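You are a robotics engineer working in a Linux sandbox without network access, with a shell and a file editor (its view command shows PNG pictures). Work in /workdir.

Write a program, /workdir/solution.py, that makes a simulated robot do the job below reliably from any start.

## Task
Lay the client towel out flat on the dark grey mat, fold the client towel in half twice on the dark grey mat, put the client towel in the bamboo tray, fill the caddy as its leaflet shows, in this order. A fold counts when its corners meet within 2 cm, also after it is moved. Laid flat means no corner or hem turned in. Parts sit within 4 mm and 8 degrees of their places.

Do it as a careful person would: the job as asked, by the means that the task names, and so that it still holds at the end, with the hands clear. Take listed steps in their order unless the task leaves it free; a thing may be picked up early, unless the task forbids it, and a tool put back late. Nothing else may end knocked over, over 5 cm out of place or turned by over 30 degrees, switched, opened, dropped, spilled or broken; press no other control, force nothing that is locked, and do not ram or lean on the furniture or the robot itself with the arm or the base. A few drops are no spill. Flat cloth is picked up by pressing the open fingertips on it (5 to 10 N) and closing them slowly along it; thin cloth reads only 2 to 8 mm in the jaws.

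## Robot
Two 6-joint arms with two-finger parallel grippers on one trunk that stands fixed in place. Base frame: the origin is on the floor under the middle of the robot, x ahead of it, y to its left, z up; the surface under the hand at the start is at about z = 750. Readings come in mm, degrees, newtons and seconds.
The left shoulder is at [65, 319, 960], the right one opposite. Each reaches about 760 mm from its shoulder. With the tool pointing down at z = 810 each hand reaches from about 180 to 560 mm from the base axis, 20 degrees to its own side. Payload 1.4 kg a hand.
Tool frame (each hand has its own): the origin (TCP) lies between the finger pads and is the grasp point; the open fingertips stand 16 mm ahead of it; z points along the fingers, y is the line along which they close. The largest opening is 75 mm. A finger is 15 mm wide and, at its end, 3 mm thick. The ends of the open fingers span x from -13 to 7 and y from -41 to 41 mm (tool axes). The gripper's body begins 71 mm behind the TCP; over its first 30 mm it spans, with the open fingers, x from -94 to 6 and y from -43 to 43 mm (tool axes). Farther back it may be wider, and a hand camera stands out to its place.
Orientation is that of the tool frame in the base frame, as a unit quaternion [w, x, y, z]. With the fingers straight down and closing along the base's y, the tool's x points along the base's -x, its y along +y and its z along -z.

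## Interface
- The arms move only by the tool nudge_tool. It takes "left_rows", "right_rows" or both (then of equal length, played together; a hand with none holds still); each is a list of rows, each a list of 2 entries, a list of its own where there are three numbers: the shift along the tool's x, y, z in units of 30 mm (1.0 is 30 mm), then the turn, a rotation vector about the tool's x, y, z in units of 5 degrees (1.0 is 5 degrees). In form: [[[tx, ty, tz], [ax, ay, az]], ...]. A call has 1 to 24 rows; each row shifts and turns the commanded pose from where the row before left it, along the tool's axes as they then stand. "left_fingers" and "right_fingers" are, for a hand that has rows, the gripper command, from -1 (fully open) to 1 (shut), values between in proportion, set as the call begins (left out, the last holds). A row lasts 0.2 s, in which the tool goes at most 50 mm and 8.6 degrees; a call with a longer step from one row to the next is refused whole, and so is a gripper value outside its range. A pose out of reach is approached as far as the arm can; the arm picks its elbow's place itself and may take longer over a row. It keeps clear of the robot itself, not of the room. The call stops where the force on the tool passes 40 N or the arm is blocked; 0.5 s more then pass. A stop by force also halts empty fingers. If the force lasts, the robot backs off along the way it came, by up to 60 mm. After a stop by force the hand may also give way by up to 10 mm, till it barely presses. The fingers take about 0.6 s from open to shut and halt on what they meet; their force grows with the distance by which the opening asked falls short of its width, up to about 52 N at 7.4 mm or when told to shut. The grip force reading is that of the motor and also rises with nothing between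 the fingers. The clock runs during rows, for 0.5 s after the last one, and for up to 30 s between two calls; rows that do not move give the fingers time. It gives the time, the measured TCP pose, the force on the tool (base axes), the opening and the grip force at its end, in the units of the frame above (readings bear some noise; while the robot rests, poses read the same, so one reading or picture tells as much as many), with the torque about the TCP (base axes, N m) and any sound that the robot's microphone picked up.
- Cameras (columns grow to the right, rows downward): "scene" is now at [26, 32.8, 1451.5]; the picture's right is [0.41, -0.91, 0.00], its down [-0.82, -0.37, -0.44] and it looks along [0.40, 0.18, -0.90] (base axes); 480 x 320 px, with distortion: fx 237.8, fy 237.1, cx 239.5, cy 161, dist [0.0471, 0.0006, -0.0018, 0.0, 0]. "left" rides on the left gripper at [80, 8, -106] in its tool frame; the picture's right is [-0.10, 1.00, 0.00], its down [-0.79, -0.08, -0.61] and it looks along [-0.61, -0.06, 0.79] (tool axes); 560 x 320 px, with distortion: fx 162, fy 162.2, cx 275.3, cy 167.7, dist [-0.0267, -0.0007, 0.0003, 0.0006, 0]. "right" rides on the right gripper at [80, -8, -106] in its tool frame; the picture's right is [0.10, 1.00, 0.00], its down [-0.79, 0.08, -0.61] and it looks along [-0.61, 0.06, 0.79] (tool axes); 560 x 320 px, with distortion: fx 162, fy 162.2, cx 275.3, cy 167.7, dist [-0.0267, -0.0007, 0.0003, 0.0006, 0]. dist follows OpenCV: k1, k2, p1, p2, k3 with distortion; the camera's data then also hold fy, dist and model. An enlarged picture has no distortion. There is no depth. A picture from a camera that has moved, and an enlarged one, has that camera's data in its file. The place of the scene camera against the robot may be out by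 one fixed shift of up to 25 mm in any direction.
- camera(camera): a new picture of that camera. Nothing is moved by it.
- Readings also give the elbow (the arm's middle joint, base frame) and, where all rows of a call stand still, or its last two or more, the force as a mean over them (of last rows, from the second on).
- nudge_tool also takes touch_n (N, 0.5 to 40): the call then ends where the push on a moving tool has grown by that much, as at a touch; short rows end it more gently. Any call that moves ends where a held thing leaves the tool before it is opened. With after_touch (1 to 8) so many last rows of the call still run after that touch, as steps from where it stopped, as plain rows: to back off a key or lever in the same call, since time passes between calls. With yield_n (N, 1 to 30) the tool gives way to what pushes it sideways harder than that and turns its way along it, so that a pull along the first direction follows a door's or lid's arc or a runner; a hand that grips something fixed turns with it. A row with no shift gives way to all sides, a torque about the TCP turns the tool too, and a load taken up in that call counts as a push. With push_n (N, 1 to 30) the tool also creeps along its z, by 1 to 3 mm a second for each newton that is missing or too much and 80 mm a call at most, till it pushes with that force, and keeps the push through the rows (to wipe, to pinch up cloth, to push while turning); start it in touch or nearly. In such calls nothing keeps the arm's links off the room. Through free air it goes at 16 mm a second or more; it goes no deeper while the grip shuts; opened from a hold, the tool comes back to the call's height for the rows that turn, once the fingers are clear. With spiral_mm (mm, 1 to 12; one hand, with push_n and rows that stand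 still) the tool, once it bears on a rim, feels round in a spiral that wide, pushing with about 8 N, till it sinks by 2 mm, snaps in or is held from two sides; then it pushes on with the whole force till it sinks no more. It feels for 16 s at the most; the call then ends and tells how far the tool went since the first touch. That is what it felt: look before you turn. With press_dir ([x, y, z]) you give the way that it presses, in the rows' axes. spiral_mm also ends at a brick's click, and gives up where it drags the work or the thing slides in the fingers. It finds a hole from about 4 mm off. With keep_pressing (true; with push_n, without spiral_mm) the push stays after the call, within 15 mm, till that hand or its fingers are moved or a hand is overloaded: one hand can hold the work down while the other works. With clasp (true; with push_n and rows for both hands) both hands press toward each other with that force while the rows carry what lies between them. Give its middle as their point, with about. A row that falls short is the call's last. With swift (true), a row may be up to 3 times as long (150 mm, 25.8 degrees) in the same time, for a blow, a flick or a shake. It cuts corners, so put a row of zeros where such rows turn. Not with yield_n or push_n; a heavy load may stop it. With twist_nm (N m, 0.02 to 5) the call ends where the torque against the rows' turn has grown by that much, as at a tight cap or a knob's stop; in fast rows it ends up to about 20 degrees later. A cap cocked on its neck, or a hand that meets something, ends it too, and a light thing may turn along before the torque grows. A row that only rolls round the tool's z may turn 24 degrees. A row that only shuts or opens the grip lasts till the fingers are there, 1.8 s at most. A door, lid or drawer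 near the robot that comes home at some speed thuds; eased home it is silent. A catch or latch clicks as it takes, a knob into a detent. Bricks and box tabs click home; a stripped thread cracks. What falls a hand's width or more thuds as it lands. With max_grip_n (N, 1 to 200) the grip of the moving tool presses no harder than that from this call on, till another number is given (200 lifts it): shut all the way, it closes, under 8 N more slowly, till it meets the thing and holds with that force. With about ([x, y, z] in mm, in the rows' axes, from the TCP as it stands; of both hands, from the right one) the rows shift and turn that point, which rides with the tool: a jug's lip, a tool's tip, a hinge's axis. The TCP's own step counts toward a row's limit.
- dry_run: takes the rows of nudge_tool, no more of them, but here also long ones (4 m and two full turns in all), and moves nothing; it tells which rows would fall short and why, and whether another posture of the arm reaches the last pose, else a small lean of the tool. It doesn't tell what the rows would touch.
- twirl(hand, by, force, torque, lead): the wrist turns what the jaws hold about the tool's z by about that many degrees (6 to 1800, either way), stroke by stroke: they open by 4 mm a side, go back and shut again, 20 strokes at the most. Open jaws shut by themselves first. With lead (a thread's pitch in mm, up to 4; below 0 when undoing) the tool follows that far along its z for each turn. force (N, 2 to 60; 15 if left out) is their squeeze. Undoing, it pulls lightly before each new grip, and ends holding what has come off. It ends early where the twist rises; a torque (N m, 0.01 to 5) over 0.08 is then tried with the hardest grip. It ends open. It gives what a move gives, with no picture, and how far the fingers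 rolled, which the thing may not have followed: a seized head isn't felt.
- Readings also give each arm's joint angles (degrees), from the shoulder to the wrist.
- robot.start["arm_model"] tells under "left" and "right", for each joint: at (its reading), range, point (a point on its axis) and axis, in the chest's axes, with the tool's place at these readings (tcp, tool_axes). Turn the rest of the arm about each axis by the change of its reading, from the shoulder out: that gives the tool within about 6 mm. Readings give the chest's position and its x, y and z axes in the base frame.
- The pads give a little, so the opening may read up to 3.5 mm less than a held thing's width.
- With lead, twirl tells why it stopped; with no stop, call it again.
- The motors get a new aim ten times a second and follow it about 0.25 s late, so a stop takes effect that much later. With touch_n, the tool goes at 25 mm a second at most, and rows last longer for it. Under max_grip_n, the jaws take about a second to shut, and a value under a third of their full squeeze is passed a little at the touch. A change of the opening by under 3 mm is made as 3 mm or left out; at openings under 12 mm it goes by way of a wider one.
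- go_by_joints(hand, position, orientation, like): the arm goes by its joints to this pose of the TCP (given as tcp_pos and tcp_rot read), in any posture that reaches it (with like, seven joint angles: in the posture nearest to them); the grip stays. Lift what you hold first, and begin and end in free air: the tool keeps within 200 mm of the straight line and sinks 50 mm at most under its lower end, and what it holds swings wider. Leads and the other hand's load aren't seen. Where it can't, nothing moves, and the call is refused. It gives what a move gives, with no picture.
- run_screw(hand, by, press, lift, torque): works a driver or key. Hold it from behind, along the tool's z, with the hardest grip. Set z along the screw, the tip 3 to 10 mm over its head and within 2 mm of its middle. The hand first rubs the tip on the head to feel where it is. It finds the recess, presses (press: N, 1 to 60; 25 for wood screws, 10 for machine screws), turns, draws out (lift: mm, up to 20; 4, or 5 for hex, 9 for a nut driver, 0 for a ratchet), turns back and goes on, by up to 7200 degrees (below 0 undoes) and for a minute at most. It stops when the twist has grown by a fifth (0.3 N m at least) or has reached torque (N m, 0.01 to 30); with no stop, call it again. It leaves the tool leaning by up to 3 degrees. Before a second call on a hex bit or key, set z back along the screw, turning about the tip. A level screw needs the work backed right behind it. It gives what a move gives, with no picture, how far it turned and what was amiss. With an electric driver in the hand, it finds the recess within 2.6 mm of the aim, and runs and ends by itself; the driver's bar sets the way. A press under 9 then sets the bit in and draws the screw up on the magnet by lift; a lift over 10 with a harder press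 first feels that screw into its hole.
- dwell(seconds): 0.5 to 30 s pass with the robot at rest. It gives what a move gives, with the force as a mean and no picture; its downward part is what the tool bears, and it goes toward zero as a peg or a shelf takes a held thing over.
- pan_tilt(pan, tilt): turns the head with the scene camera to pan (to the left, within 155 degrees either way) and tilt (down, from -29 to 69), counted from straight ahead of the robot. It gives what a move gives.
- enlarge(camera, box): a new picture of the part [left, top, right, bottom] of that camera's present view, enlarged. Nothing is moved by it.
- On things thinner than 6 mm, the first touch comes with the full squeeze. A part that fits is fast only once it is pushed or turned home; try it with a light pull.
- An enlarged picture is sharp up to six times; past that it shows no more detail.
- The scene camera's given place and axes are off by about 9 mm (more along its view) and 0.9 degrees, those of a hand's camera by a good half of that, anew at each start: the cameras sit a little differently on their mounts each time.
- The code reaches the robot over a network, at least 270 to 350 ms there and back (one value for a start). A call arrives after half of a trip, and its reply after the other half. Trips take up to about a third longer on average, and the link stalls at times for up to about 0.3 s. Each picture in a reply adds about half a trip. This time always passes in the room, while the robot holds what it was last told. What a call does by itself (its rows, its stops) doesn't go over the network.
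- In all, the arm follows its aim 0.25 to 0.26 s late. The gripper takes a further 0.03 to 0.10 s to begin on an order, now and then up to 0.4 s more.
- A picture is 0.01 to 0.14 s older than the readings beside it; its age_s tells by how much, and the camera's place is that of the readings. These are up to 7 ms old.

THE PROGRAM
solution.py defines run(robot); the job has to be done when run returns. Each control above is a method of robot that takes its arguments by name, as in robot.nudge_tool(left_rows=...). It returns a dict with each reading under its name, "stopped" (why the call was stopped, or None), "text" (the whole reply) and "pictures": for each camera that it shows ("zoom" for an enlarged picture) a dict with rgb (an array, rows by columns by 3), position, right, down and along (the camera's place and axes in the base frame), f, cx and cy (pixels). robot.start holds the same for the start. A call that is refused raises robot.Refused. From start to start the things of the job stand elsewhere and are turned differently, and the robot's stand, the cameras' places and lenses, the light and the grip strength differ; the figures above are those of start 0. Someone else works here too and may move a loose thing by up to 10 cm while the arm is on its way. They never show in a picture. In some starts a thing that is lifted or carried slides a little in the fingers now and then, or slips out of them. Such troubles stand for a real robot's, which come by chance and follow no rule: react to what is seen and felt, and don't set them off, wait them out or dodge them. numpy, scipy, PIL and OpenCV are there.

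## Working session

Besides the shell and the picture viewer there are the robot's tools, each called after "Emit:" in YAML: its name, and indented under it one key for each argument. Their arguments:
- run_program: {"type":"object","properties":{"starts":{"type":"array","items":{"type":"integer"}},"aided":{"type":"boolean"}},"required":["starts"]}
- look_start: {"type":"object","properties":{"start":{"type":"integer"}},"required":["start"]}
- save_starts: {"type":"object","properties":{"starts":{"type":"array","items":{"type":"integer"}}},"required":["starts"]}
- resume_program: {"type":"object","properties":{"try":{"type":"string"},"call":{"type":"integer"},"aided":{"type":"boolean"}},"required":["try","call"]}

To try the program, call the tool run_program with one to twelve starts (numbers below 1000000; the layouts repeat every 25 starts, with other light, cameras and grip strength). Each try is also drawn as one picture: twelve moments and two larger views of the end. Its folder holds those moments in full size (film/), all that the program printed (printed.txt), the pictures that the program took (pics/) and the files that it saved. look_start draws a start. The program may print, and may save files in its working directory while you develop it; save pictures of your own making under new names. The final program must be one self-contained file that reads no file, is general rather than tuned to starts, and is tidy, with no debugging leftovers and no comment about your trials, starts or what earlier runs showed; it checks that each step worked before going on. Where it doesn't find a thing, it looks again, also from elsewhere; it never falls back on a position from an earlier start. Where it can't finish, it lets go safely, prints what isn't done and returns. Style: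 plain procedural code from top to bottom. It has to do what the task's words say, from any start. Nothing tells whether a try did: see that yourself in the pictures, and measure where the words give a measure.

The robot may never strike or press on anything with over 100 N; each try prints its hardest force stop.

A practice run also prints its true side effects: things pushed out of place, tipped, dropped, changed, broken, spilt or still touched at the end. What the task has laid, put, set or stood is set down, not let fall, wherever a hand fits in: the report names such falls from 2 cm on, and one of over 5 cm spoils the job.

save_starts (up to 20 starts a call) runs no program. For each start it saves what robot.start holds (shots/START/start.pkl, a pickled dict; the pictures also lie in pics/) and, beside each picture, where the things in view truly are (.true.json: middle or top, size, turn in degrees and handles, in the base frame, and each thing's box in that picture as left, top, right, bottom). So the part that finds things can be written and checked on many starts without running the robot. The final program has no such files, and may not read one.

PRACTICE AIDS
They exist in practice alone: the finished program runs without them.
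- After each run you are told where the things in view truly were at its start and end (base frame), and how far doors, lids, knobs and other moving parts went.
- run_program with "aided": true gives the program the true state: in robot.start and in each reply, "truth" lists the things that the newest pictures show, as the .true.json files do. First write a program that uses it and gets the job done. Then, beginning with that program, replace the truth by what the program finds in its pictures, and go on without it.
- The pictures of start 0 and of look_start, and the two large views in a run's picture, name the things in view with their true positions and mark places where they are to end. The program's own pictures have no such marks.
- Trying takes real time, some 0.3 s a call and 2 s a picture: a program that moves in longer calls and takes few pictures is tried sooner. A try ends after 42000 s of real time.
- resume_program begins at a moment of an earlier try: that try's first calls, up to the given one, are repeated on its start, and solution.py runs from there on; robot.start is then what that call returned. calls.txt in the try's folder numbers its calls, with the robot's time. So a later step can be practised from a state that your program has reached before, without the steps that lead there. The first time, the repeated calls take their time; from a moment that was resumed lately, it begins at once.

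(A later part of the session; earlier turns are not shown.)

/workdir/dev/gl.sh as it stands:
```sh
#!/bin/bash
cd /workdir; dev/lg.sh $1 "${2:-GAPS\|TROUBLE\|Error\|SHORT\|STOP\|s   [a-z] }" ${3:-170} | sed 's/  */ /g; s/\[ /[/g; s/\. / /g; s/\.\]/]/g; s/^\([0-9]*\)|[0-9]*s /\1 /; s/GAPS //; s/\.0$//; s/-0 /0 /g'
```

```bash
cd /workdir; cat src/p5_towel.py
```

```text
# ---------------------------------------------------------------- the towel

TOWEL_SIZE = np.array([288.0, 392.0])
INSET = 20.0  # how far inside a corner the cloth is pinched
FLAP = 29.0  # how far from an edge a ridge is pinched up to turn it over: so narrow a flap springs open again
RUN_OUT = [(60, 50), (20, 20), (0, 12)]  # the end of the way on which the towel is laid out
STAGGER = 19.0  # the first fold is laid askew by this much, as its lower layer has the longer way round the second fold


def towel_outline(view, z):
    """The towel's outline at a height, anticlockwise, with a point every mm."""
    origin = np.array([120, -520])
    ground = at_height(np.stack(np.meshgrid(np.arange(600), np.arange(1200), indexing="ij"), -1) + origin, z)
    mask = has_colour(sample(view["image"], project(view, ground)), "towel").astype(np.uint8)
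    mask = biggest_patch(cv2.morphologyEx(mask, cv2.MORPH_OPEN, np.ones((3, 3), np.uint8)))
    if mask.sum() < 5000:
        raise Failed("the towel is not in sight")
    rough = max(cv2.findContours(mask.astype(np.uint8), cv2.RETR_EXTERNAL, cv2.CHAIN_APPROX_NONE)[0], key=len)
    rough = gaussian_filter1d(rough[:, 0, ::-1] + origin + 0.0, 1.5, axis=0, mode="wrap")
    rough = rough if cv2.contourArea(rough.astype(np.float32), True) > 0 else rough[::-1]
    way = np.r_[0, np.cumsum(length(np.diff(rough, axis=0)))]
    return np.stack([np.interp(np.arange(way[-1]), way, values) for values in rough.T], 1)


def find_tips(outline):
    """The outline's pointed places, each with its angle and the heading from there into the cloth."""
    before, after = (heading((np.roll(outline, shift_by, 0) - outline).T) for shift_by in (35, -35))
    angles = (before - after) % 360
    return [{"at": outline[k], "angle": angles[k], "inward": after[k] + angles[k] / 2}
            for k in np.flatnonzero((angles < 135) & (angles == minimum_filter1d(angles, 61, mode="wrap")))]


def see_towel(tag="", z=TABLE_Z + 4, camera="scene"):
    view = look(camera)
    view = zoom(view, at_height(towel_outline(view, z)[::10, None] + 30 * SQUARE, z))
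    outline = towel_outline(view, z)
    towel = {"view": view, "outline": outline, "tips": find_tips(outline),
             "share": cv2.contourArea(outline.astype(np.float32)) / TOWEL_SIZE.prod()}
    tw(tag); note("SEEN", towel["share"], [(t["at"].round().astype(int).tolist(), int(t["angle"])) for t in towel["tips"]]); save(tag, view, true_corners() if DEV["truth"] else None)  # dev
    return towel


def hem_share(view, a, b):
    """Along how much of the way from a to b a hem shows, on the table or on top of other cloth."""
    across = direction(heading(b - a) + 90)
    strip = np.linspace(a, b, int(length(b - a) / 2))[:, None] + np.arange(-32, 33)[:, None] * across
    colours = np.nan_to_num(sample(view["image"], project(view, at_height(strip, TABLE_Z + 6))))
    shade = np.log(colours[..., 1] + 0.05) + has_colour(colours, "towel")
    edge = np.minimum(abs(np.gradient(gaussian_filter1d(shade, 1.5, axis=0), axis=1)) / 0.025, 1)
    total = np.where(abs(np.arange(-32, 33)) < 10, 0.0, -99)
    for row in edge:
        total = row + np.maximum(total, maximum_filter1d(total, 3) - 0.2)
    return total[23:42].max() / len(edge)


def free_hems(towel):
    """The long hems that show, the fullest and cleanest first: a score, the right and left tips, and whether it is a far hem."""
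    found = []
    for a, b in combinations(sorted(towel["tips"], key=lambda tip: length(tip["at"] - [60, -300])), 2):
        share = length(a["at"] - b["at"]) / TOWEL_SIZE[1]
        if 0.84 < share < 1.05:
            oddness = sum(min(max(abs(tip["angle"] - 97) - 7, 0), abs(tip["angle"] - 55)) for tip in (a, b))
            far = (towel["outline"].mean(0) - a["at"]) @ direction(heading(b["at"] - a["at"]) + 90) > 0
            found.append((hem_share(towel["view"], a["at"], b["at"]) - 3 * max(1 - share, 0) - oddness / 200, a, b, far))
    return sorted(found, key=lambda hem: -hem[0])


def corners_of(outline):
    """The four corners of a towel that lies about square to the robot: near right, far right, far left, near left."""
    angle = (cv2.minAreaRect(outline.astype(np.float32))[2] + 45) % 90 - 45
    return outline[np.argmax(outline @ direction(angle + np.array([-135, -45, 45, 135])), 0)]


def lies_flat(towel):
    """Whether the towel lies across the mat in its full size, with four square corners and straight hems."""
    corners = corners_of(towel["outline"])
    sides = length(np.roll(corners, -1, 0) - corners)
    square = [any(length(tip["at"] - corner) < 10 and 72 < tip["angle"] < 108 for tip in towel["tips"]) for corner in corners]
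    dent = max(abs(cv2.pointPolygonTest(corners.astype(np.float32), point, True)) for point in towel["outline"][::3])
    note("FLAT?", corners.ravel(), sides, square, dent, beyond_edge("mat", MAT_SIZE, corners).max())  # dev
    return all(square) and all(sides > np.tile(TOWEL_SIZE, 2) - 18) and dent < 15 and beyond_edge("mat", MAT_SIZE, corners).max() < 8


def cloth_pose(hand, xy, yaw, freedom):
    """A free pose in reach with the open fingertips on the table at xy, as upright and as near to a wished yaw as can be.

    Gives how far it is from the wish, and the pose."""
    tip, points, out = at_height(xy, TABLE_Z), gripper_points(70), outward(hand, xy)
    solids = obstacles() + [(flat_pose(S["mat"] + [0, 430, 0], TABLE_Z), [400, 200, 96])]  # wherever a part may stand
    yaw = out + wrap(yaw - out)
    error = expected_error(hand, eased(hand, leaning_pose(tip, out, ahead=16)))[0]
    options = [(abs(extra) + 1.5 * abs(pitch) + 0.1 * abs(yaw + extra - out), yaw + extra, pitch)
               for extra in range(-freedom, freedom + 1, 10) for pitch in range(-20, 46, 5) if abs(yaw + extra - out) < 140]
    for cost, angle, pitch in sorted(options):
        T = leaning_pose(tip, angle, pitch * direction(angle), 16)
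        if (T[0, 3] - error[0] > 172 + 57 * abs(direction(angle)[1]) and clearance(apply(T, points), solids) > 6
                and all(solve_arm(hand, offset(shifted(T, z * UP), -error))[1] > 6 for z in (-10, 60))):
            return cost, T
    return np.inf, None


def plan_pinch(hand, start, yaw, end, rotation):
    """The poses in which a hand pinches the cloth at start, square to yaw, and lets it go at end after turning by about rotation."""
    plans = []
    for wish in (yaw, yaw + 180):
        cost, first = cloth_pose(hand, start, wish, 90)
        if first is not None:
            more, last = cloth_pose(hand, end, yaw_and_lean(hand, first)[0] + rotation, 180)
            plans.append((cost + 0.7 * more, first, last))
    cost, first, last = min(plans, key=lambda plan: plan[0], default=(np.inf, None, None))
    if cost == np.inf:
        raise Failed("the %s hand has no room at the towel" % hand)
    return first, last


def pinch(hand, T, width=70, thickness=5, push=7):
    """Press the open fingertips on the cloth and close them along it. Gives where they came down."""
    travel(hand, shifted(T, 90 * UP), width=75)
    locate_hand(look(hand))
    move({hand: shifted(T, (17 + thickness) * UP)}, width=width, soft=True)
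    settle([hand], 2)
    move({hand: shifted(T, -12 * UP)}, step=4, touch_n=push - 1)
    a = difference(T, hand_pose(hand))[:3]  # dev
    down = (-T[2, :3]).tolist()
    shift([hand], 0, hold=3, push_n=push, press_dir=down, keep_pressing=True)
    spot = fingertips(hand)[:2]
    b = difference(T, hand_pose(hand))[:3]  # dev
    shift([hand], 0, hold=7, width=0, push_n=push, press_dir=down, max_grip_n=200)
    note("pinch", hand, T[:3, 3], yaw_and_lean(hand, T), a, b, "shut", difference(T, hand_pose(hand))[:3], "w", opening(hand))  # dev
    return spot


def holds_cloth(hand):
    return 0.8 < opening(hand) < 25


def check_hold(hands):
    for hand in hands:
        if not holds_cloth(hand):
            raise Failed("the %s hand has no hold on the towel" % hand)


def inside(tip):
    return tip["at"] + INSET * direction(tip["inward"])


def fingertips(hand):
    return apply(hand_pose(hand), [0, 0, 16])


def aloft(hand, xy, height, yaw, lean=(0, 0)):
    """A pose in reach with the fingertips at a height over the table."""
    return eased(hand, leaning_pose(at_height(xy, TABLE_Z + height), outward(hand, xy) + wrap(yaw - outward(hand, xy)), lean, 16))


def let_go(hands, width):
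    shift(hands, 0, hold=2, width=width)
    shift(hands, 50 * UP, step=15)


def smooth_down(lasts):
    """Set the pinched corners down and stroke the fingertips apart on them."""
    move({hand: shifted(T, UP) for hand, T in lasts.items()}, step=5, hold=1)
    let_go(list(lasts), 70)


def lay_out(lasts, stations):
    """Lift the towel till it hangs from the hands and draw it down through stations: distances beyond their last poses, and heights."""
    hands, run_in, depth = list(lasts), stations[0][0] + 10, stations[0][1] - 5
    first, last = ({hand: yaw_and_lean(hand, poses[hand]) for hand in hands} for poses in (S["goal"], lasts))
    starts, ends = (np.array([apply(poses[hand], [0, 0, 16])[:2] for hand in hands]) for poses in (S["goal"], lasts))
    was, along = starts[-1] - starts[0], ends[-1] - ends[0]
    before = np.r_[starts.mean(0), length(was), heading(along) + wrap(heading(was) - heading(along))]
    after = np.r_[ends.mean(0) + [run_in, 0], length(along), heading(along)]
    paths = {hand: [raised(hand, S["goal"][hand], TABLE_Z + 80)] for hand in hands}
    for share, height in ((0, 0.75 * depth), (0, depth + 30), (1 / 3, depth + 40), (2 / 3, depth + 40), (1, depth + 25)):
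        x, y, span, angle = before + share * (after - before)
        for hand, sign in zip(hands, (-1, 1)):
            yaw = first[hand][0] + share * (last[hand] - first[hand])[0]
            paths[hand].append(aloft(hand, [x, y] + sign * span / 2 * direction(angle), height, yaw))
    move(paths, step=22, hold=5)
    v = look("scene"); tw("sheet"); save("sheet", v)  # dev
    check_hold(hands)
    move({hand: [aloft(hand, end + [ahead, 0], height, last[hand][0], last[hand][1:] * (ahead < 100))
                 for ahead, height in stations] for hand, end in zip(hands, ends)}, step=18, soft=True)
    settle(hands, 3, 2)


def work_edge():
    """The right end of the room that it takes to spread the towel."""
    return min(-50, S["mat"][1] - 290)


def across_mat(x, inset, span):
    """Where the right and the left hand hold the towel when it lies across the mat, clear of the caddy."""
    y = S["mat"][1] - MAT_SIZE[1] / 2
    y = np.clip(box_around("caddy", 0)[:, 1].min() - TOWEL_SIZE[1] - 15, y + 5, y + 20)
    return np.array([[0, 0], [0, span]]) + [S["mat"][0] + x, y + inset]


def spread_by_diagonal(towel, attempt):
    """Hang the towel from one corner, take the lowest corner too and lay it down as a triangle, where a whole hem lies free."""
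    middle, y, way = towel["outline"].mean(0), work_edge(), direction(60)
    tips = [tip for tip in towel["tips"] if cloth_pose("left", inside(tip), tip["inward"], 180)[1] is not None]
    if not tips:
        raise Failed("no corner of the towel is in reach")
    tips.sort(key=lambda tip: tip["angle"] - length(tip["at"] - middle) - tip["at"] @ [.5, .15])
    tip = tips[attempt // 2 % len(tips)]
    first, left = plan_pinch("left", inside(tip), tip["inward"], (S["stand"] + 270, y + 455), -85 - tip["inward"])
    pinch("left", first)
    check_hold(["left"])
    yaw, foot = yaw_and_lean("left", first)[0], np.array([305, y + 30])
    over = np.clip(middle + [60, 0], [330, 0], [480, S["mat"][1]])
    trailing = np.clip(yaw_and_lean("left", left)[0] - 30, -110, 65)
    move({"left": [raised("left", S["goal"]["left"], TABLE_Z + 80), aloft("left", over, 300, yaw), aloft("left", over, 510, yaw)]}, step=25)
    check_hold(["left"])
    move({"left": aloft("left", foot, 510, trailing)}, step=15, hold=5)
    move({"left": [aloft("left", foot + far * way, height, trailing) for far, height in ((0, 460), (220, 300), (390, 220))]}, step=20, hold=2)
    check_hold(["left"])
    tip = min(see_towel("tail")["tips"], key=lambda tip: tip["at"] @ way)
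    first, right = plan_pinch("right", inside(tip), tip["inward"], (S["stand"] + 300, y + 10), 95 - tip["inward"])
    pinch("right", first)
    check_hold(["right"])
    lay_out({"right": right, "left": left}, [(240, 230), (195, 200)] + RUN_OUT)
    smooth_down({"right": right, "left": left})


def spread_by_corners(right, left):
    """Take the towel by the two ends of a long hem and lay it out across the mat."""
    hem = inside(left) - inside(right)
    ends = across_mat(-135, 0.7 * INSET, min(length(hem) + 15, TOWEL_SIZE[1] - 1.6 * INSET))
    plans = {hand: plan_pinch(hand, inside(tip), tip["inward"], end, wrap(90 - heading(hem)))
             for hand, tip, end in zip(("right", "left"), (right, left), ends)}
    for hand, (first, _) in plans.items():
        pinch(hand, first)
        check_hold([hand])
    lasts = {hand: last for hand, (_, last) in plans.items()}
    lay_out(lasts, [(305, 290), (255, 260)] + RUN_OUT)
    smooth_down(lasts)


def edge_point(outline, near, inward):
    """Where the towel begins on the line that runs through a point at its edge with the heading inward."""
    local = (outline - near) @ direction(inward + np.array([0, 90]))
    return near + np.clip(local[abs(local[:, 1]) < 6, 0].min(initial=12), -12, 12) * direction(inward)


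def far_hem_poses(outline, right, left):
    """The poses in which the hands pinch up a ridge along the far hem, next to its corners; None if one has no room."""
    yaw, poses = heading(left - right), {}
    for hand, corner in (("right", right), ("left", left)):
        edge = edge_point(outline, corner - INSET * SIDE[hand] * direction(yaw), yaw + 90)
        poses[hand] = cloth_pose(hand, edge + FLAP * direction(yaw + 90), yaw + 90 + 90 * SIDE[hand], 0)[1]
    return None if any(T is None for T in poses.values()) else poses


def take_edge(poses, width=46):
    spots = {}
    for hand, T in poses.items():
        spots[hand] = pinch(hand, T, width)
        if opening(hand) < 2.3:
            raise Failed("the %s hand pinched up no ridge" % hand)
    return spots


def lay_by_hem(poses, x, stations):
    """Pinch up the far hem and lay the towel out the other way up, till the hands are x beyond the mat's middle. Gives the pinched spots."""
    spots, lasts = take_edge(poses), {}
    for hand, end in zip(poses, across_mat(x, INSET, max(length(spots["left"] - spots["right"]), 345))):
        lasts[hand] = aloft(hand, end, 0, -90 * SIDE[hand], (0, yaw_and_lean(hand, poses[hand])[2]))
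    lay_out(lasts, stations)
    return spots


def spread_by_hem(poses):
    """Lay the towel out by a ridge along its far hem, which leaves the corners smooth, and sweep the hem's flap open."""
    lay_by_hem(poses, -105, [(285, 283), (228, 250)] + RUN_OUT)
    for width in (22, 42):
        shift(poses, [9, 0, 0], hold=1, width=width)
    move({hand: [shifted(S["goal"][hand], by) for by in ([-25, 0, 3], [-52, 0, 14], [-52, 0, 60])] for hand in poses}, step=9)


def put_towel_down(trouble):
    """After a mishap: lay down on the mat what the hands still hold of the towel."""
    hands = [hand for hand in SIDE if holds_cloth(hand) and fingertips(hand)[2] > TABLE_Z + 40]
    if hands:
        height = min(fingertips(hand)[2] for hand in hands) - TABLE_Z
        rows = {"right": work_edge() + 130, "left": work_edge() + 330}
        move({hand: [aloft(hand, (x, rows[hand]), z, 20) for x, z in ((400, min(height, 350)), (280, 25))] for hand in hands}, step=16)
    back_off(trouble)


def spread_towel():
    """Lay the towel out flat on the mat. Gives it as it is seen there."""
    hem_tries, mishaps = 0, 0
    for _ in range(16):
        park()
        towel = see_towel("state")
        if lies_flat(towel):
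            return towel
        hems = free_hems(towel) if towel["share"] > (0.7 if hem_tries else 0.35) and hem_tries < 4 else []
        note("hems", [(round(s, 2), a["at"].round(), b["at"].round()) for s, a, b, _ in hems[:3]])  # dev
        hem_tries = hem_tries + 1 if hems and hems[0][0] > 0.3 else 0
        try:
            if not hem_tries:
                spread_by_diagonal(towel, mishaps)
                continue
            _, right, left, far = max(hems, key=lambda hem: hem[0] + 0.3 * hem[3])
            poses = far_hem_poses(towel["outline"], right["at"], left["at"]) if far and towel["share"] > 0.8 else None
            if poses:
                spread_by_hem(poses)
            else:
                spread_by_corners(right, left)
        except Failed as trouble:
            hem_tries, mishaps = 2 * hem_tries, mishaps + 1
            put_towel_down(trouble)
    raise Failed("the towel does not lie flat")


def far_corner(hand, height):
    """The towel's far corner on a hand's side, as that hand sees it lying on the mat."""
    outline = see_towel("mid" + hand, TABLE_Z + height, hand)["outline"]
    return outline[np.argmax(outline @ [1, SIDE[hand]])]


def fold_lengthwise(towel):
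    """Lift the towel by its far hem, lay one half down towards the robot and the other half back on top of it."""
    _, right, left, _ = corners_of(towel["outline"])
    poses = far_hem_poses(towel["outline"], right, left)
    if not poses:
        raise Failed("the hands have no room at the far hem")
    spots = lay_by_hem(poses, -115, [(228, 285), (136, 240), (0, 100)])
    seats = {hand: (spot - (left + right) / 2) @ unit(left - right) for hand, spot in spots.items()}
    right, left = far_corner("right", 5), far_corner("left", 5)
    note("ENDS1", seats, right, left); gaps("f1mid")  # dev
    axes = direction(heading(left - right) + np.array([0, 90]))
    move({hand: [aloft(hand, (left + right) / 2 + axes @ [seat + 2 * SIDE[hand] + STAGGER, back], height,
                       -90 * SIDE[hand], (0, yaw_and_lean(hand, poses[hand])[2]))
                 for back, height in ((122, 100), (72, 75), (35, 43), (22, 22))] for hand, seat in seats.items()}, step=13, soft=True)
    settle(list(poses), 2)
    check_hold(poses)
    hv("laid", *spots)  # dev
    let_go(list(poses), 50)


def fold_crosswise(strip):
    """Turn the strip's right end over on to its left end like a page. The wrist leans over with it, so that the flap falls open."""
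    _, right, left, _ = corners_of(strip["outline"])
    yaw = heading(left - right) - 90
    across, way = direction(yaw), direction(yaw + 90)
    spot = edge_point(strip["outline"], right - TOWEL_SIZE[0] / 4 * across, yaw + 90) + 27 * way
    take_edge({"left": aloft("left", spot, 0, yaw, 4 * way)}, 51)  # tilted, as the outer finger has only the lower layer under it
    hv("pp", "left")  # dev
    move({"left": [aloft("left", spot + far * way, height, yaw) for far, height in ((18, 50), (68, 112), (142, 135))]}, step=13)
    check_hold(["left"])
    end = far_corner("left", 10) - (TOWEL_SIZE[0] / 4 + 1) * across
    note("ENDS2", right, spot, end, "w", opening("left")); gaps("f2mid")  # dev
    move({"left": [aloft("left", end - back * way, height, yaw, -lean * way)
                   for back, height, lean in ((178, 140, 14), (108, 105, 32), (60, 60, 45), (38, 28, 45))]}, step=13, soft=True)
    settle(["left"], 2)
    check_hold(["left"])
    note("tips", fingertips("left")); gaps("f2laid")  # dev
    shift(["left"], at_height(15 * way, 12), step=11, width=45, hold=2)
    hv("op", "left")  # dev
    move({"left": [shifted(S["goal"]["left"], at_height(40 * way, rise)) for rise in (4, 55)]}, step=8)


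def slide_tray(place):
    """Take the tray by one of its long rims, and slide and turn it to a place. It turns most where it is farthest right."""
    def grip(at, z, inward=0):
        return leaning_pose(apply(flat_pose(at, z), [0, 3 + inward - TRAY_SIZE[1] / 2, 0]), at[2], ahead=16)

    S["regions"].pop("tray", None)
    for _ in range(5):
        travel("right", grip(S["tray"], TABLE_Z + 160, 70), width=75)
        find_again(look("right"), "tray")
        if length((S["tray"] - place) * [1, 1, 2]) < 15:
            return
        move({"right": [grip(S["tray"], TABLE_Z + z) for z in (60, 30)]}, width=32, soft=True)
        settle(["right"], 2)
        move({"right": grip(S["tray"], TABLE_Z - 12)}, step=4, touch_n=6)
        z = fingertips("right")[2] + 3
        move({"right": grip(S["tray"], z)}, width=0, hold=4, max_grip_n=200)
        note("tray", S["tray"], place, z, opening("right"))  # dev
        if 1 < opening("right") < 15:
            way = place - S["tray"]
            move({"right": [grip(S["tray"] + way * [k, k, k + np.sign(way[1]) * k * (1 - k)], z) for k in np.linspace(0.1, 1, 10)]}, step=14, hold=1)
            S["tray"] = np.array(place)
        let_go(["right"], 30)
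    raise Failed("the tray could not be slid")


def make_room():
    """Slide the tray off the mat for the time that the towel is spread, and turn it to take the folded towel lengthwise."""
    S["tray_home"] = S["tray"]
    slide_tray(np.array([S["mat"][0], work_edge() - 50 - TRAY_SIZE[0] / 2, 90]))


def frame_around(outline):
    """The middle, the size (across, along) and the yaw of the towel, where it lies about square to the robot."""
    yaw = (cv2.minAreaRect(outline.astype(np.float32))[2] + 45) % 90 - 45
    axes = direction(yaw + np.array([0, 90]))
    local = outline @ axes
    return axes @ (local.min(0) + local.max(0)) / 2, np.ptp(local, axis=0), yaw


def scoop_pose(xy, height, yaw, lean, width):
    """The tool leaning square to yaw with one finger over the other, the lower fingertip at xy and a height over the table."""
    T = leaning_pose(at_height(xy, TABLE_Z + height), yaw, lean * direction(yaw + 90), 16)
    return shifted(T, width / 2 * T[:3, 1])


def load_tray(stack):
    """Grip the folded towel by the bulge of its last fold, draw it over the tray's rim and set it down there."""
    middle, size, yaw = frame_around(stack["outline"])
    way = direction(yaw + 90)
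    fold = middle - size[1] / 2 * way
    travel("right", scoop_pose(fold - 25 * way, 60, yaw, 55, 55), width=55)
    locate_hand(look("right"))
    move({"right": scoop_pose(fold - 15 * way, 14, yaw, 55, 55)}, soft=True)
    settle(["right"], 2)
    move({"right": scoop_pose(fold - 15 * way, -12, yaw, 55, 55)}, step=4, touch_n=6)
    height = difference(scoop_pose(fold, 0, yaw, 55, 55), hand_pose("right"))[2]
    move({"right": [scoop_pose(fold + depth * way, height, yaw, 55, 55) for depth in (-15, 14)]}, step=5, hold=1)
    for depth, width in ((15, 43), (22, 31), (29, 20), (35, 8)):
        move({"right": scoop_pose(fold + depth * way, height + 1, yaw, 55, width)}, width=width)
    shift(["right"], 0, hold=3, width=0, max_grip_n=200)
    note("scoop", fold, size, yaw, height, "w", opening("right"))  # dev
    check_hold(["right"])
    end = S["tray"][:2] - [0, 87]
    move({"right": [scoop_pose(fold + 15 * way, 45, yaw, 55, 8), scoop_pose([end[0], fold[1] - 150], 48, 0, 55, 8),
                    scoop_pose(end + [0, 30], 45, 0, 50, 8), scoop_pose(end, 10, 0, 45, 8)]}, step=12, soft=True)
    check_hold(["right"])
    move({"right": scoop_pose(end, 10, 0, 45, 50)}, width=50, hold=1)
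    move({"right": [scoop_pose(end - [0, 27], z, 0, 35, 50) for z in (16, 60)]}, step=8)


def shake_out(towel):
    """Lift a badly folded towel by its top layer alone, so that it falls open, and lay it on the mat."""
    middle, corner = towel["outline"].mean(0), corners_of(towel["outline"])[2]
    hand = "right" if corner[1] < 60 else "left"
    for inward, width in ((45, 24), (55, 20), (65, 28), (75, 16), (85, 34)):
        spot = corner + inward * unit(middle - corner)
        pinch(hand, aloft(hand, spot, 0, 0), width, 25, 3)
        shift([hand], 25 * UP, step=8)
        note("shake", width, opening(hand))  # dev
        if 0.8 < opening(hand) < 6:
            break
        let_go([hand], 40)
    y = work_edge() + 170 + 70 * SIDE[hand]
    path = ((spot, 120), (middle, 470), ((340, y - 60), 470), ((360, y), 300), ((400, y + 130), 20))
    move({hand: [aloft(hand, xy, height, outward(hand, xy)) for xy, height in path]}, step=20)
    let_go([hand], 50)
```

```bash
cd /workdir; cat src/p3_motion.py; cat dev/g1.py dev/batch1.py; cat dev/lg.sh dev/build.sh
```

```text
# ---------------------------------------------------------------- moving the arms

def act(control, **arguments):
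    try:
        reply = getattr(S["robot"], control)(**arguments)
    except S["robot"].Refused as refusal:
        raise Failed("a call was refused: %s" % refusal)
    if "left_tcp_pos" in reply:
        S["reply"] = reply
    record(control, arguments, reply)  # dev
    return reply


def outward(hand, position):
    """The heading from an arm's foot to a position."""
    return heading(np.asarray(position)[:2] - [60, 300 * SIDE[hand]])


def leaning_pose(point, yaw, lean=(0, 0), ahead=0.0):
    """The tool turned to yaw, its fingertips swung towards the vector lean; point lies ahead of the TCP."""
    R = turn([lean[1], -lean[0], 0]) @ tool_pose(UP, yaw)[:3, :3]
    return pose(point - ahead * R[:, 2], R)


def yaw_and_lean(hand, T):
    """The reverse of leaning_pose, with the yaw counted as the wrist has to turn."""
    lean = unit(T[:2, 2]) * np.degrees(np.arccos(np.clip(-T[2, 2], -1, 1)))
    out = outward(hand, T[:3, 3])
    return np.r_[out + wrap(heading(-turn([-lean[1], lean[0], 0]) @ T[:3, 0]) - out), lean]


def blend(hand, A, B, share):
    angles = (1 - share) * yaw_and_lean(hand, A) + share * yaw_and_lean(hand, B)
    return leaning_pose((1 - share) * A[:3, 3] + share * B[:3, 3], angles[0], angles[1:])


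def in_reach(hand, T, margin=3.0):
    return solve_arm(hand, to_reading(hand, T))[1] > margin


def lean_until(hand, T, good):
    """T, leaning outward about the fingertips as far as it takes to become good."""
    yaw, *lean = yaw_and_lean(hand, T)
    tip = apply(T, [0, 0, 16])
    out = outward(hand, tip)
    for extra in range(85):
        T = leaning_pose(tip, np.clip(yaw, out - 125 + extra, out + 125 - extra), lean + extra * direction(out), 16)
        if good(T):
            return T
    raise Failed("the %s arm cannot reach that far" % hand)


def eased(hand, T):
    error = expected_error(hand, T)[0]
    return lean_until(hand, T, lambda P: solve_arm(hand, offset(P, -error))[1] > 3)


def plan_rows(ways, step, soft):
    """The commanded poses, row by row, that take the hands through their commanded poses together."""
    aims = {hand: [S["aim"][hand]] for hand in ways}
    for stations in zip(*ways.values()):
        legs = {hand: (aims[hand][-1], T) for hand, T in zip(ways, stations)}
        count = int(max(max(length(B[:3, 3] - A[:3, 3]) / step, length(yaw_and_lean(hand, B) - yaw_and_lean(hand, A)) / 5.5)
                        for hand, (A, B) in legs.items())) + 1
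        for hand, (A, B) in legs.items():
            aims[hand] += [lean_until(hand, blend(hand, A, B, (k + 1) / count), lambda T: solve_arm(hand, T)[1] > -0.5)
                           for k in range(count)]
    while soft and max(length(poses[-1][:3, 3] - poses[-2][:3, 3]) for poses in aims.values()) > 0.8:
        for hand, poses in aims.items():
            poses.insert(-1, blend(hand, poses[-2], poses[-1], 0.5))
    return aims


def move(paths, step=30, hold=0, width=None, soft=False, **options):
    """Take one or both hands through poses in the world, if soft with a slow end. Returns whether they met a touch."""
    paths = {hand: path if isinstance(path, list) else [path] for hand, path in paths.items()}
    if min(apply(T, GRIPPER_BODY)[:, 2].min() for path in paths.values() for T in path) < TABLE_Z + 3:
        raise Failed("the gripper's body would meet the table")
    ways = {hand: [offset(to_reading(hand, T), S["trim"][hand]) for T in path] for hand, path in paths.items()}
    aims = {hand: poses + poses[-1:] * hold for hand, poses in plan_rows(ways, step, soft).items()}
    for _ in range(12):
        arguments, played = dict(options), min(25, *map(len, aims.values())) - 1
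        if played == 0:
            return False
        for hand, poses in aims.items():
            steps = [np.linalg.inv(A) @ B for A, B in zip(poses, poses[1:played + 1])]
            arguments[hand + "_rows"] = [[(D[:3, 3] / 30).tolist(), (turn_vector(D[:3, :3]) / 5).tolist()] for D in steps]
            if width is not None:
                arguments[hand + "_fingers"] = float(1 - width / 37.5)
        reply = act("nudge_tool", **arguments)
        for hand, poses in aims.items():
            S["aim"][hand], S["goal"][hand] = poses[played], paths[hand][-1]
        if reply["stopped"] or "push_n" in options or "out of reach" in reply["text"]:
            reached = max([follow_stop(hand, poses[:played + 1], bool(reply["stopped"]) or "push_n" in options) for hand, poses in aims.items()])
            played = min(played, reached + 1) if "out of reach" in reply["text"] else played
            for hand in aims:
                if reply[hand + "_joint angles"][3] < 8:  # the elbow has passed its straight position
                    set_joints(hand)
        if reply["stopped"]:
            if "as much as was asked" not in reply["stopped"] and "spiral_mm" not in options:
                raise Failed("a move was stopped: " + reply["stopped"])
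            return True
        aims = plan_rows({hand: poses[played + 1:] for hand, poses in aims.items()}, step + 5, False)
    raise Failed("an arm cannot follow its way")


def follow_stop(hand, aims, by_touch):
    """Work out where the commanded pose has ended up when a call did not simply play its rows. Gives the row it got to."""
    here = read_pose(hand)
    row, near = min(((k + round(share), blend(hand, aims[k], aims[k + 1], share)) for k in reversed(range(len(aims) - 1))
                     for share in (1, .75, .5, .25, 0)), key=lambda option: length(difference(option[1], here)))
    S["aim"][hand] = shifted(near, by_touch * UP * (here[2, 3] - near[2, 3]))
    S["goal"][hand] = to_world(hand, offset(S["aim"][hand], -S["trim"][hand]))
    S["adrift"][hand] = True
    return row


def set_joints(hand):
    """Put the arm, elbow up, exactly where it is meant to be commanded to."""
    x, y, z, w = Rotation.from_matrix(S["aim"][hand][:3, :3]).as_quat()
    act("go_by_joints", hand=hand, position=S["aim"][hand][:3, 3].tolist(), orientation=[w, x, y, z],
        like=np.insert(solve_arm(hand, S["aim"][hand])[0], 2, 0).tolist())
    S["adrift"][hand] = False


def shift(hands, by, **options):
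    return move({hand: shifted(S["goal"][hand], by) for hand in hands}, **options)


def settle(hands, tolerance=1.5, tries=3):
    """Trim the commands until the soft joints have really brought the hands to their goals."""
    for _ in range(tries):
        misses = {hand: difference(hand_pose(hand), S["goal"][hand]) for hand in hands}
        off = [hand for hand in hands if length(misses[hand][:3]) > tolerance or length(misses[hand][3:]) > 1.5 * tolerance]
        if not off:
            return
        for hand in off:
            S["trim"][hand] = np.clip(S["trim"][hand] + 0.9 * misses[hand], -TRIM_LIMIT, TRIM_LIMIT)
        shift(off, 0, hold=1)


def steady(hand):
    """Give a far stretched arm time to stop swinging."""
    for _ in range(3 if S["reply"][hand + "_joint angles"][3] < 72 else 0):
        before = read_pose(hand)
        act("dwell", seconds=0.5)
        if length(difference(before, read_pose(hand))[:3]) < 0.4:
            return
        note("      swinging", difference(before, read_pose(hand))[:3], S["reply"][hand + "_joint angles"])  # dev


def come_down(hand, T, point, tolerance):
    """Bring a point of the tool exactly to its place. The same run-in is repeated, so that friction acts the same each time."""
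    for gain in (1, 0.7, 0.5, 0):
        if S["goal"][hand][2, 3] < T[2, 3] + 8:
            move({hand: shifted(T, 12 * UP)}, step=7)
        move({hand: [shifted(T, z * UP) for z in (8, 4, 0)]}, step=14, soft=True)
        steady(hand)
        miss = apply(T, point) - apply(hand_pose(hand), point)
        note("   come", -miss, true_miss())  # dev
        if length(miss * [1, 1, 0.5]) < tolerance:
            return
        if length(miss) > 14:
            raise Failed("something is in the %s hand's way" % hand)
        S["trim"][hand] = np.clip(S["trim"][hand] + gain * difference(hand_pose(hand), T), -TRIM_LIMIT, TRIM_LIMIT)


def travel(hand, T, width=None, z=TRAVEL_Z):
    """Bring a hand to a pose over everything that stands on the table: up, across and down."""
    start = S["goal"][hand]
    S["trim"][hand] = np.zeros(6)
    if start[2, 3] < z - 1:
        move({hand: raised(hand, start, z)})
    if S["adrift"][hand]:
        set_joints(hand)
    start, above = S["goal"][hand], raised(hand, T, z)
    foot, path = np.array([60, 300 * SIDE[hand]]), []
    for share in np.linspace(0, 1, 2 + int(abs(outward(hand, above[:3, 3]) - outward(hand, start[:3, 3])) / 25))[1:]:
        angle, radius = ((1 - share) * a + share * b for a, b in ([outward(hand, P[:3, 3]) for P in (start, above)],
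                                                                  [length(P[:2, 3] - foot) for P in (start, above)]))
        path.append(blend(hand, start, above, share))
        path[-1][:2, 3] = foot + radius * direction(angle)
    move({hand: [eased(hand, P) for P in path + [T]]}, step=42, width=width, soft=True)


def raised(hand, T, z):
    return eased(hand, shifted(T, UP * max(0, z - T[2, 3])))


def drawn_back(T, z):
    """T drawn back along the fingers to a height, so that the hand's camera has T's place in view."""
    rise = max(0, z - T[2, 3])
    back = -T[:2, 2] * rise / max(-T[2, 2], 0.3)
    return shifted(T, at_height(unit(back) * min(length(back), 70), rise))


def park(hands=("right", "left")):
    """Take the hands out of the scene camera's view of the table."""
    for hand in hands:
        if length(difference(S["goal"][hand], PARKED[hand])) > 5:
            travel(hand, PARKED[hand])


TRIM_LIMIT = np.array([15, 15, 15, 3, 3, 3])
PARKED = {"left": tool_pose([60, 620, 980], 90), "right": tool_pose([290, -330, 980], 0)}


# ---------------------------------------------------------------- looking

def look(camera):
    if camera != "scene":
        steady(camera)
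    view = prepare(camera, act("camera", camera=camera)["pictures"][camera])
    keep(view)  # dev
    return view


def zoom(view, points, least=0):
    """An enlarged picture of the part of a view that holds the points."""
    size = np.array(view["rgb"].shape[1::-1])
    pixels = np.clip(project(view, np.reshape(points, (-1, 3))), 0, size)
    half = size / 2 * np.clip(max((np.ptp(pixels, axis=0) / size).max(), least / size[0]), 1 / 6, 1)
    middle = np.clip((pixels.min(0) + pixels.max(0)) / 2, half, size - half)
    reply = act("enlarge", camera=view["camera"], box=[int(v) for v in np.r_[middle - half, middle + half]])
    close = prepare(view["camera"], reply["pictures"]["zoom"])
    keep(close)  # dev
    return close


def box_around(name, margin):
    points, _, z = RIMS[name]
    return apply(flat_pose(S[name], z), at_height(SQUARE * (points[:, :2].max(0) + margin), 0))


SQUARE = np.array([[-1.0, -1], [1, -1], [1, 1], [-1, 1]])


def survey_table():
    """Find the mat, the tray and the caddy with the scene camera, and correct that camera by them."""
    park()
    for pan, tilt in ((32, 56), (24, 52), (40, 58), (30, 62)):
        act("pan_tilt", pan=pan, tilt=tilt)
        view, scores = look("scene"), []
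        for name, yaws, cell, band in (("mat", range(-10, 11), 3, 8), ("tray", range(-90, 90, 3), 3, 6),
                                       ("caddy", range(-180, 180, 4), 2.5, 5)):
            S[name], score = search_flat(view, name, yaws, cell, band)
            scores.append(score)
        note("survey", S["mat"], S["tray"], S["caddy"], np.array(scores) * 100)  # dev
        if min(scores) > 0.2 and fit_scene_camera([zoom(view, box_around(name, 25)) for name in ("mat", "tray", "caddy")]):
            map_regions(prepare("scene", view))
            return
    raise Failed("the mat, the tray and the caddy were not all found")


def find_again(view, name):
    """Follow the tray or the caddy to where it now stands, with the scene camera."""
    place, score = search_flat(view, name, S[name][2] + np.arange(-60, 61, 4), 2.5, 5)
    note("again", name, S[name], place, score)  # dev
    if score < 0.15:
        raise Failed("the %s is not in sight" % name)
    S[name] = place
    close = zoom(view, box_around(name, 25))
    S[name] = place + fit_edges([close], lambda change: (close["pose"], {name: place + change}),
                                np.diag([5.0, 5, 3]) ** 2, (9, 6, 4, 3))[0]


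def calibrate_hand(hand, stations):
    """Take pictures from several poses over the mat to learn the camera's seat and the arm's errors."""
    views, changes = [], []
    for x, y, z, yaw, pitch in stations:
        travel(hand, tool_pose([x, y, z], yaw, pitch), width=75)
        views.append(look(hand))
        changes.append(fit_camera_mount(zoom(views[-1], hand_pose(hand)[:3, 3], least=170), opening(hand)))
    changes = np.array([change for change in changes if change is not None])
    if len(changes) == 0:
        raise Failed("the %s hand's fingertips do not show" % hand)
    agreeing = max((changes[length(changes - change) < 3] for change in changes), key=len)
    S["mount"][hand] = offset(S["given_mount"][hand], np.median(agreeing, 0))
    views.sort(key=lambda view: -fit_hand(view)[0])
    if sum(locate_hand(view) for view in views) < 150:
        raise Failed("the %s hand could not be located" % hand)

def gaps(tag):
    if not DEV['truth']: return
    act('camera', camera='scene'); C = true_corners()
    if 'order' in DEV:
        C = C[DEV['order']]  # layers 1..4
        note('GAPS', tag, C[0, :2].round(), (C[1] - C[0])[:2].round(), (C[2] - C[3])[:2].round(), (C[3] - C[0])[:2].round(), 'z', C[:, 2] - 750, 'max', max(length((a - b)[:2]) for a in C for b in C).round())
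def hv(tag, *hands):
    for h in hands: save(tag + h, zoom(look(h), fingertips(h), least=260))
def close_up(tag, h, c, yaw, z):
    for k, T in enumerate([aloft(h, c + 75 * direction(yaw), z + 40, yaw), aloft(h, c - 10 * direction(yaw), z + 30, yaw, 25 * direction(yaw))]):
        travel(h, T, width=75, z=800 if k else 900); v = look(h); v = zoom(v, at_height(c + 15 * direction(yaw) + 48 * SQUARE, TABLE_Z + z)); save(tag + 'ab'[k], v); note('CLOSE', tag + 'ab'[k], v['id'], c)
def set_order():
    C = true_corners()[:, :2]
    nr, fr, fl, nl = np.argmax(C @ direction(np.array([-135, -45, 45, 135])), 0); DEV['order'] = [nl, fl, fr, nr]
def cycle(k):
    t = spread_towel(); set_order(); tw('FLAT'); checkpoint('flat%d' % k)
    try:
        fold_lengthwise(t); park(); t = see_towel('fold1', 755); gaps('fold1'); note('FRAME fold1', *frame_around(t['outline'])); checkpoint('strip%d' % k)
        c = corners_of(t['outline']); close_up('k1l', 'left', c[2], -100, 7)
        fold_crosswise(t); park(); t = see_towel('fold2', 762); gaps('fold2'); note('FRAME fold2', *frame_around(t['outline'])); checkpoint('stack%d' % k)
        close_up('k2', 'left', corners_of(t['outline'])[2], -100, 15); park()
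        load_tray(t); travel('right', tool_pose(at_height(S['tray'], 950), 0)); t = see_towel('tray', 766, 'right'); gaps('tray'); note('FRAME tray', *frame_around(t['outline']), S['tray'])
        close_up('k3', 'right', corners_of(t['outline'])[2], -90, 19)
    except Failed as e:
        put_towel_down(e); park(); t = see_towel('state', 762)
    if S['reply']['time'] < DEV.get('until', 1e9): shake_out(t); return True
def run(robot):
    begin(robot); DEV['stop'] = 1250; DEV['until'] = 800; DEV['limit'] = 8
    try:
        get_bearings(); clear_mat(); make_room(); checkpoint('room')
        for k in range(3):
            if not cycle(k): break
    except Exception:
        note(traceback.format_exc()[-600:])
#!/bin/bash
# usage: lg.sh RUN [grep-pattern to keep]
cd /workdir; for d in $(ls -d runs/$(printf %03d $1)_* | sort -V); do echo == $d; grep -v "locate \|mount \|survey \| scene \|s area\|^    \|^$" $d/log.txt | grep -- "${2:-.}" | cut -c1-${3:-220}; done
#!/bin/bash
# usage: dev/build.sh experiment.py
cd /workdir; cat src/p*.py dev/hooks.py "$@" > solution.py; python3 -m py_compile solution.py
```

```bash
cd /workdir; dev/gl.sh 64 "TROUBLE\|Error\|STOP\|GAPS \(stack\|tray\)" 150 | head -120
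```

```text
== runs/064_start0
279 STOP stopped in row 1 (left hand): the force on the tool passed its limit at 58 N (the readings are from after the stop); the commanded pose 
279 TROUBLE a move was stopped: stopped in row 1 (left hand): the force on the tool passed its limit at 58 N (the readings are from after the sto
485 tray [473 -151] [-3 7] [2 4] [1 16] z [7 13 13 23] max 20
== runs/064_start1
RuntimeError: time is up
== runs/064_start2
201 STOP stopped in row 1 (left hand): the force on the tool passed its limit at 55 N (the readings are from after the stop); the commanded pose 
201 TROUBLE a move was stopped: stopped in row 1 (left hand): the force on the tool passed its limit at 55 N (the readings are from after the sto
485 tray [420 -150] [-33 16] [-60 25] [18 -9] z [7 13 32 31] max 65
== runs/064_start3
101 TROUBLE the base coat is not where it was
== runs/064_start4
RuntimeError: time is up
== runs/064_start5
327 tray [460 -130] [-8 16] [19 -4] [-13 -10] z [7 12 20 28] max 33
449 TROUBLE the gripper's body would meet the table
499 TROUBLE the gripper's body would meet the table
RuntimeError: time is up
== runs/064_start6
113 STOP stopped in row 1 (left hand): the force on the tool passed its limit at 45 N (the readings are from after the stop); the commanded pose 
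113 TROUBLE a move was stopped: stopped in row 1 (left hand): the force on the tool passed its limit at 45 N (the readings are from after the sto
128 TROUBLE the gripper's body would meet the table
178 TROUBLE the gripper's body would meet the table
430 STOP stopped in row 22 (left hand): the held thing left the tool; the commanded pose is now the measured one
432 TROUBLE a move was stopped: stopped in row 22 (left hand): the held thing left the tool; the commanded pose is now the measured one
510 STOP stopped in row 1 (left hand): the force on the tool passed its limit at 58 N (the readings are from after the stop); the commanded pose
510 TROUBLE a move was stopped: stopped in row 1 (left hand): the force on the tool passed its limit at 58 N (the readings are from after the st
511 STOP stopped in row 1 (left hand): the force on the tool passed its limit at 50 N (the readings are from after the stop); the commanded pose
== runs/064_start9
534 tray [489 -236] [8 3] [7 7] [-30 20] z [7 13 15 24] max 42
== runs/064_start10
319 TROUBLE the gripper's body would meet the table
RuntimeError: time is up
== runs/064_start11
125 TROUBLE the gripper's body would meet the table
194 STOP stopped in row 2 (left hand): the force on the tool passed its limit at 51 N (the readings are from after the stop); the commanded pose 
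194 TROUBLE a move was stopped: stopped in row 2 (left hand): the force on the tool passed its limit at 51 N (the readings are from after the sto
221 STOP stopped in row 4 (left hand): the held thing left the tool; the commanded pose is now the measured one
222 TROUBLE a move was stopped: stopped in row 4 (left hand): the held thing left the tool; the commanded pose is now the measured one
299 STOP stopped in row 1 (left hand): the force on the tool passed its limit at 50 N (the readings are from after the stop) (hand on the robot's
299 TROUBLE a move was stopped: stopped in row 1 (left hand): the force on the tool passed its limit at 50 N (the readings are from after the sto
335 STOP stopped in row 4 (left hand): the force on the tool passed its limit at 41 N (the readings are from after the stop); the commanded pose 
335 TROUBLE a move was stopped: stopped in row 4 (left hand): the force on the tool passed its limit at 41 N (the readings are from after the sto
RuntimeError: time is up
== runs/064_start14
205 TROUBLE the gripper's body would meet the table
271 TROUBLE the left hand has no hold on the towel
RuntimeError: time is up
== runs/064_start16
353 tray [471 -148] [-9 24] [78 -4] [-62 7] z [7 13 31 31] max 78
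429 STOP stopped in row 2 (left hand): the force on the tool passed its limit at 43 N (the readings are from after the stop); the commanded pose 
429 TROUBLE a move was stopped: stopped in row 2 (left hand): the force on the tool passed its limit at 43 N (the readings are from after the sto
RuntimeError: time is up
```

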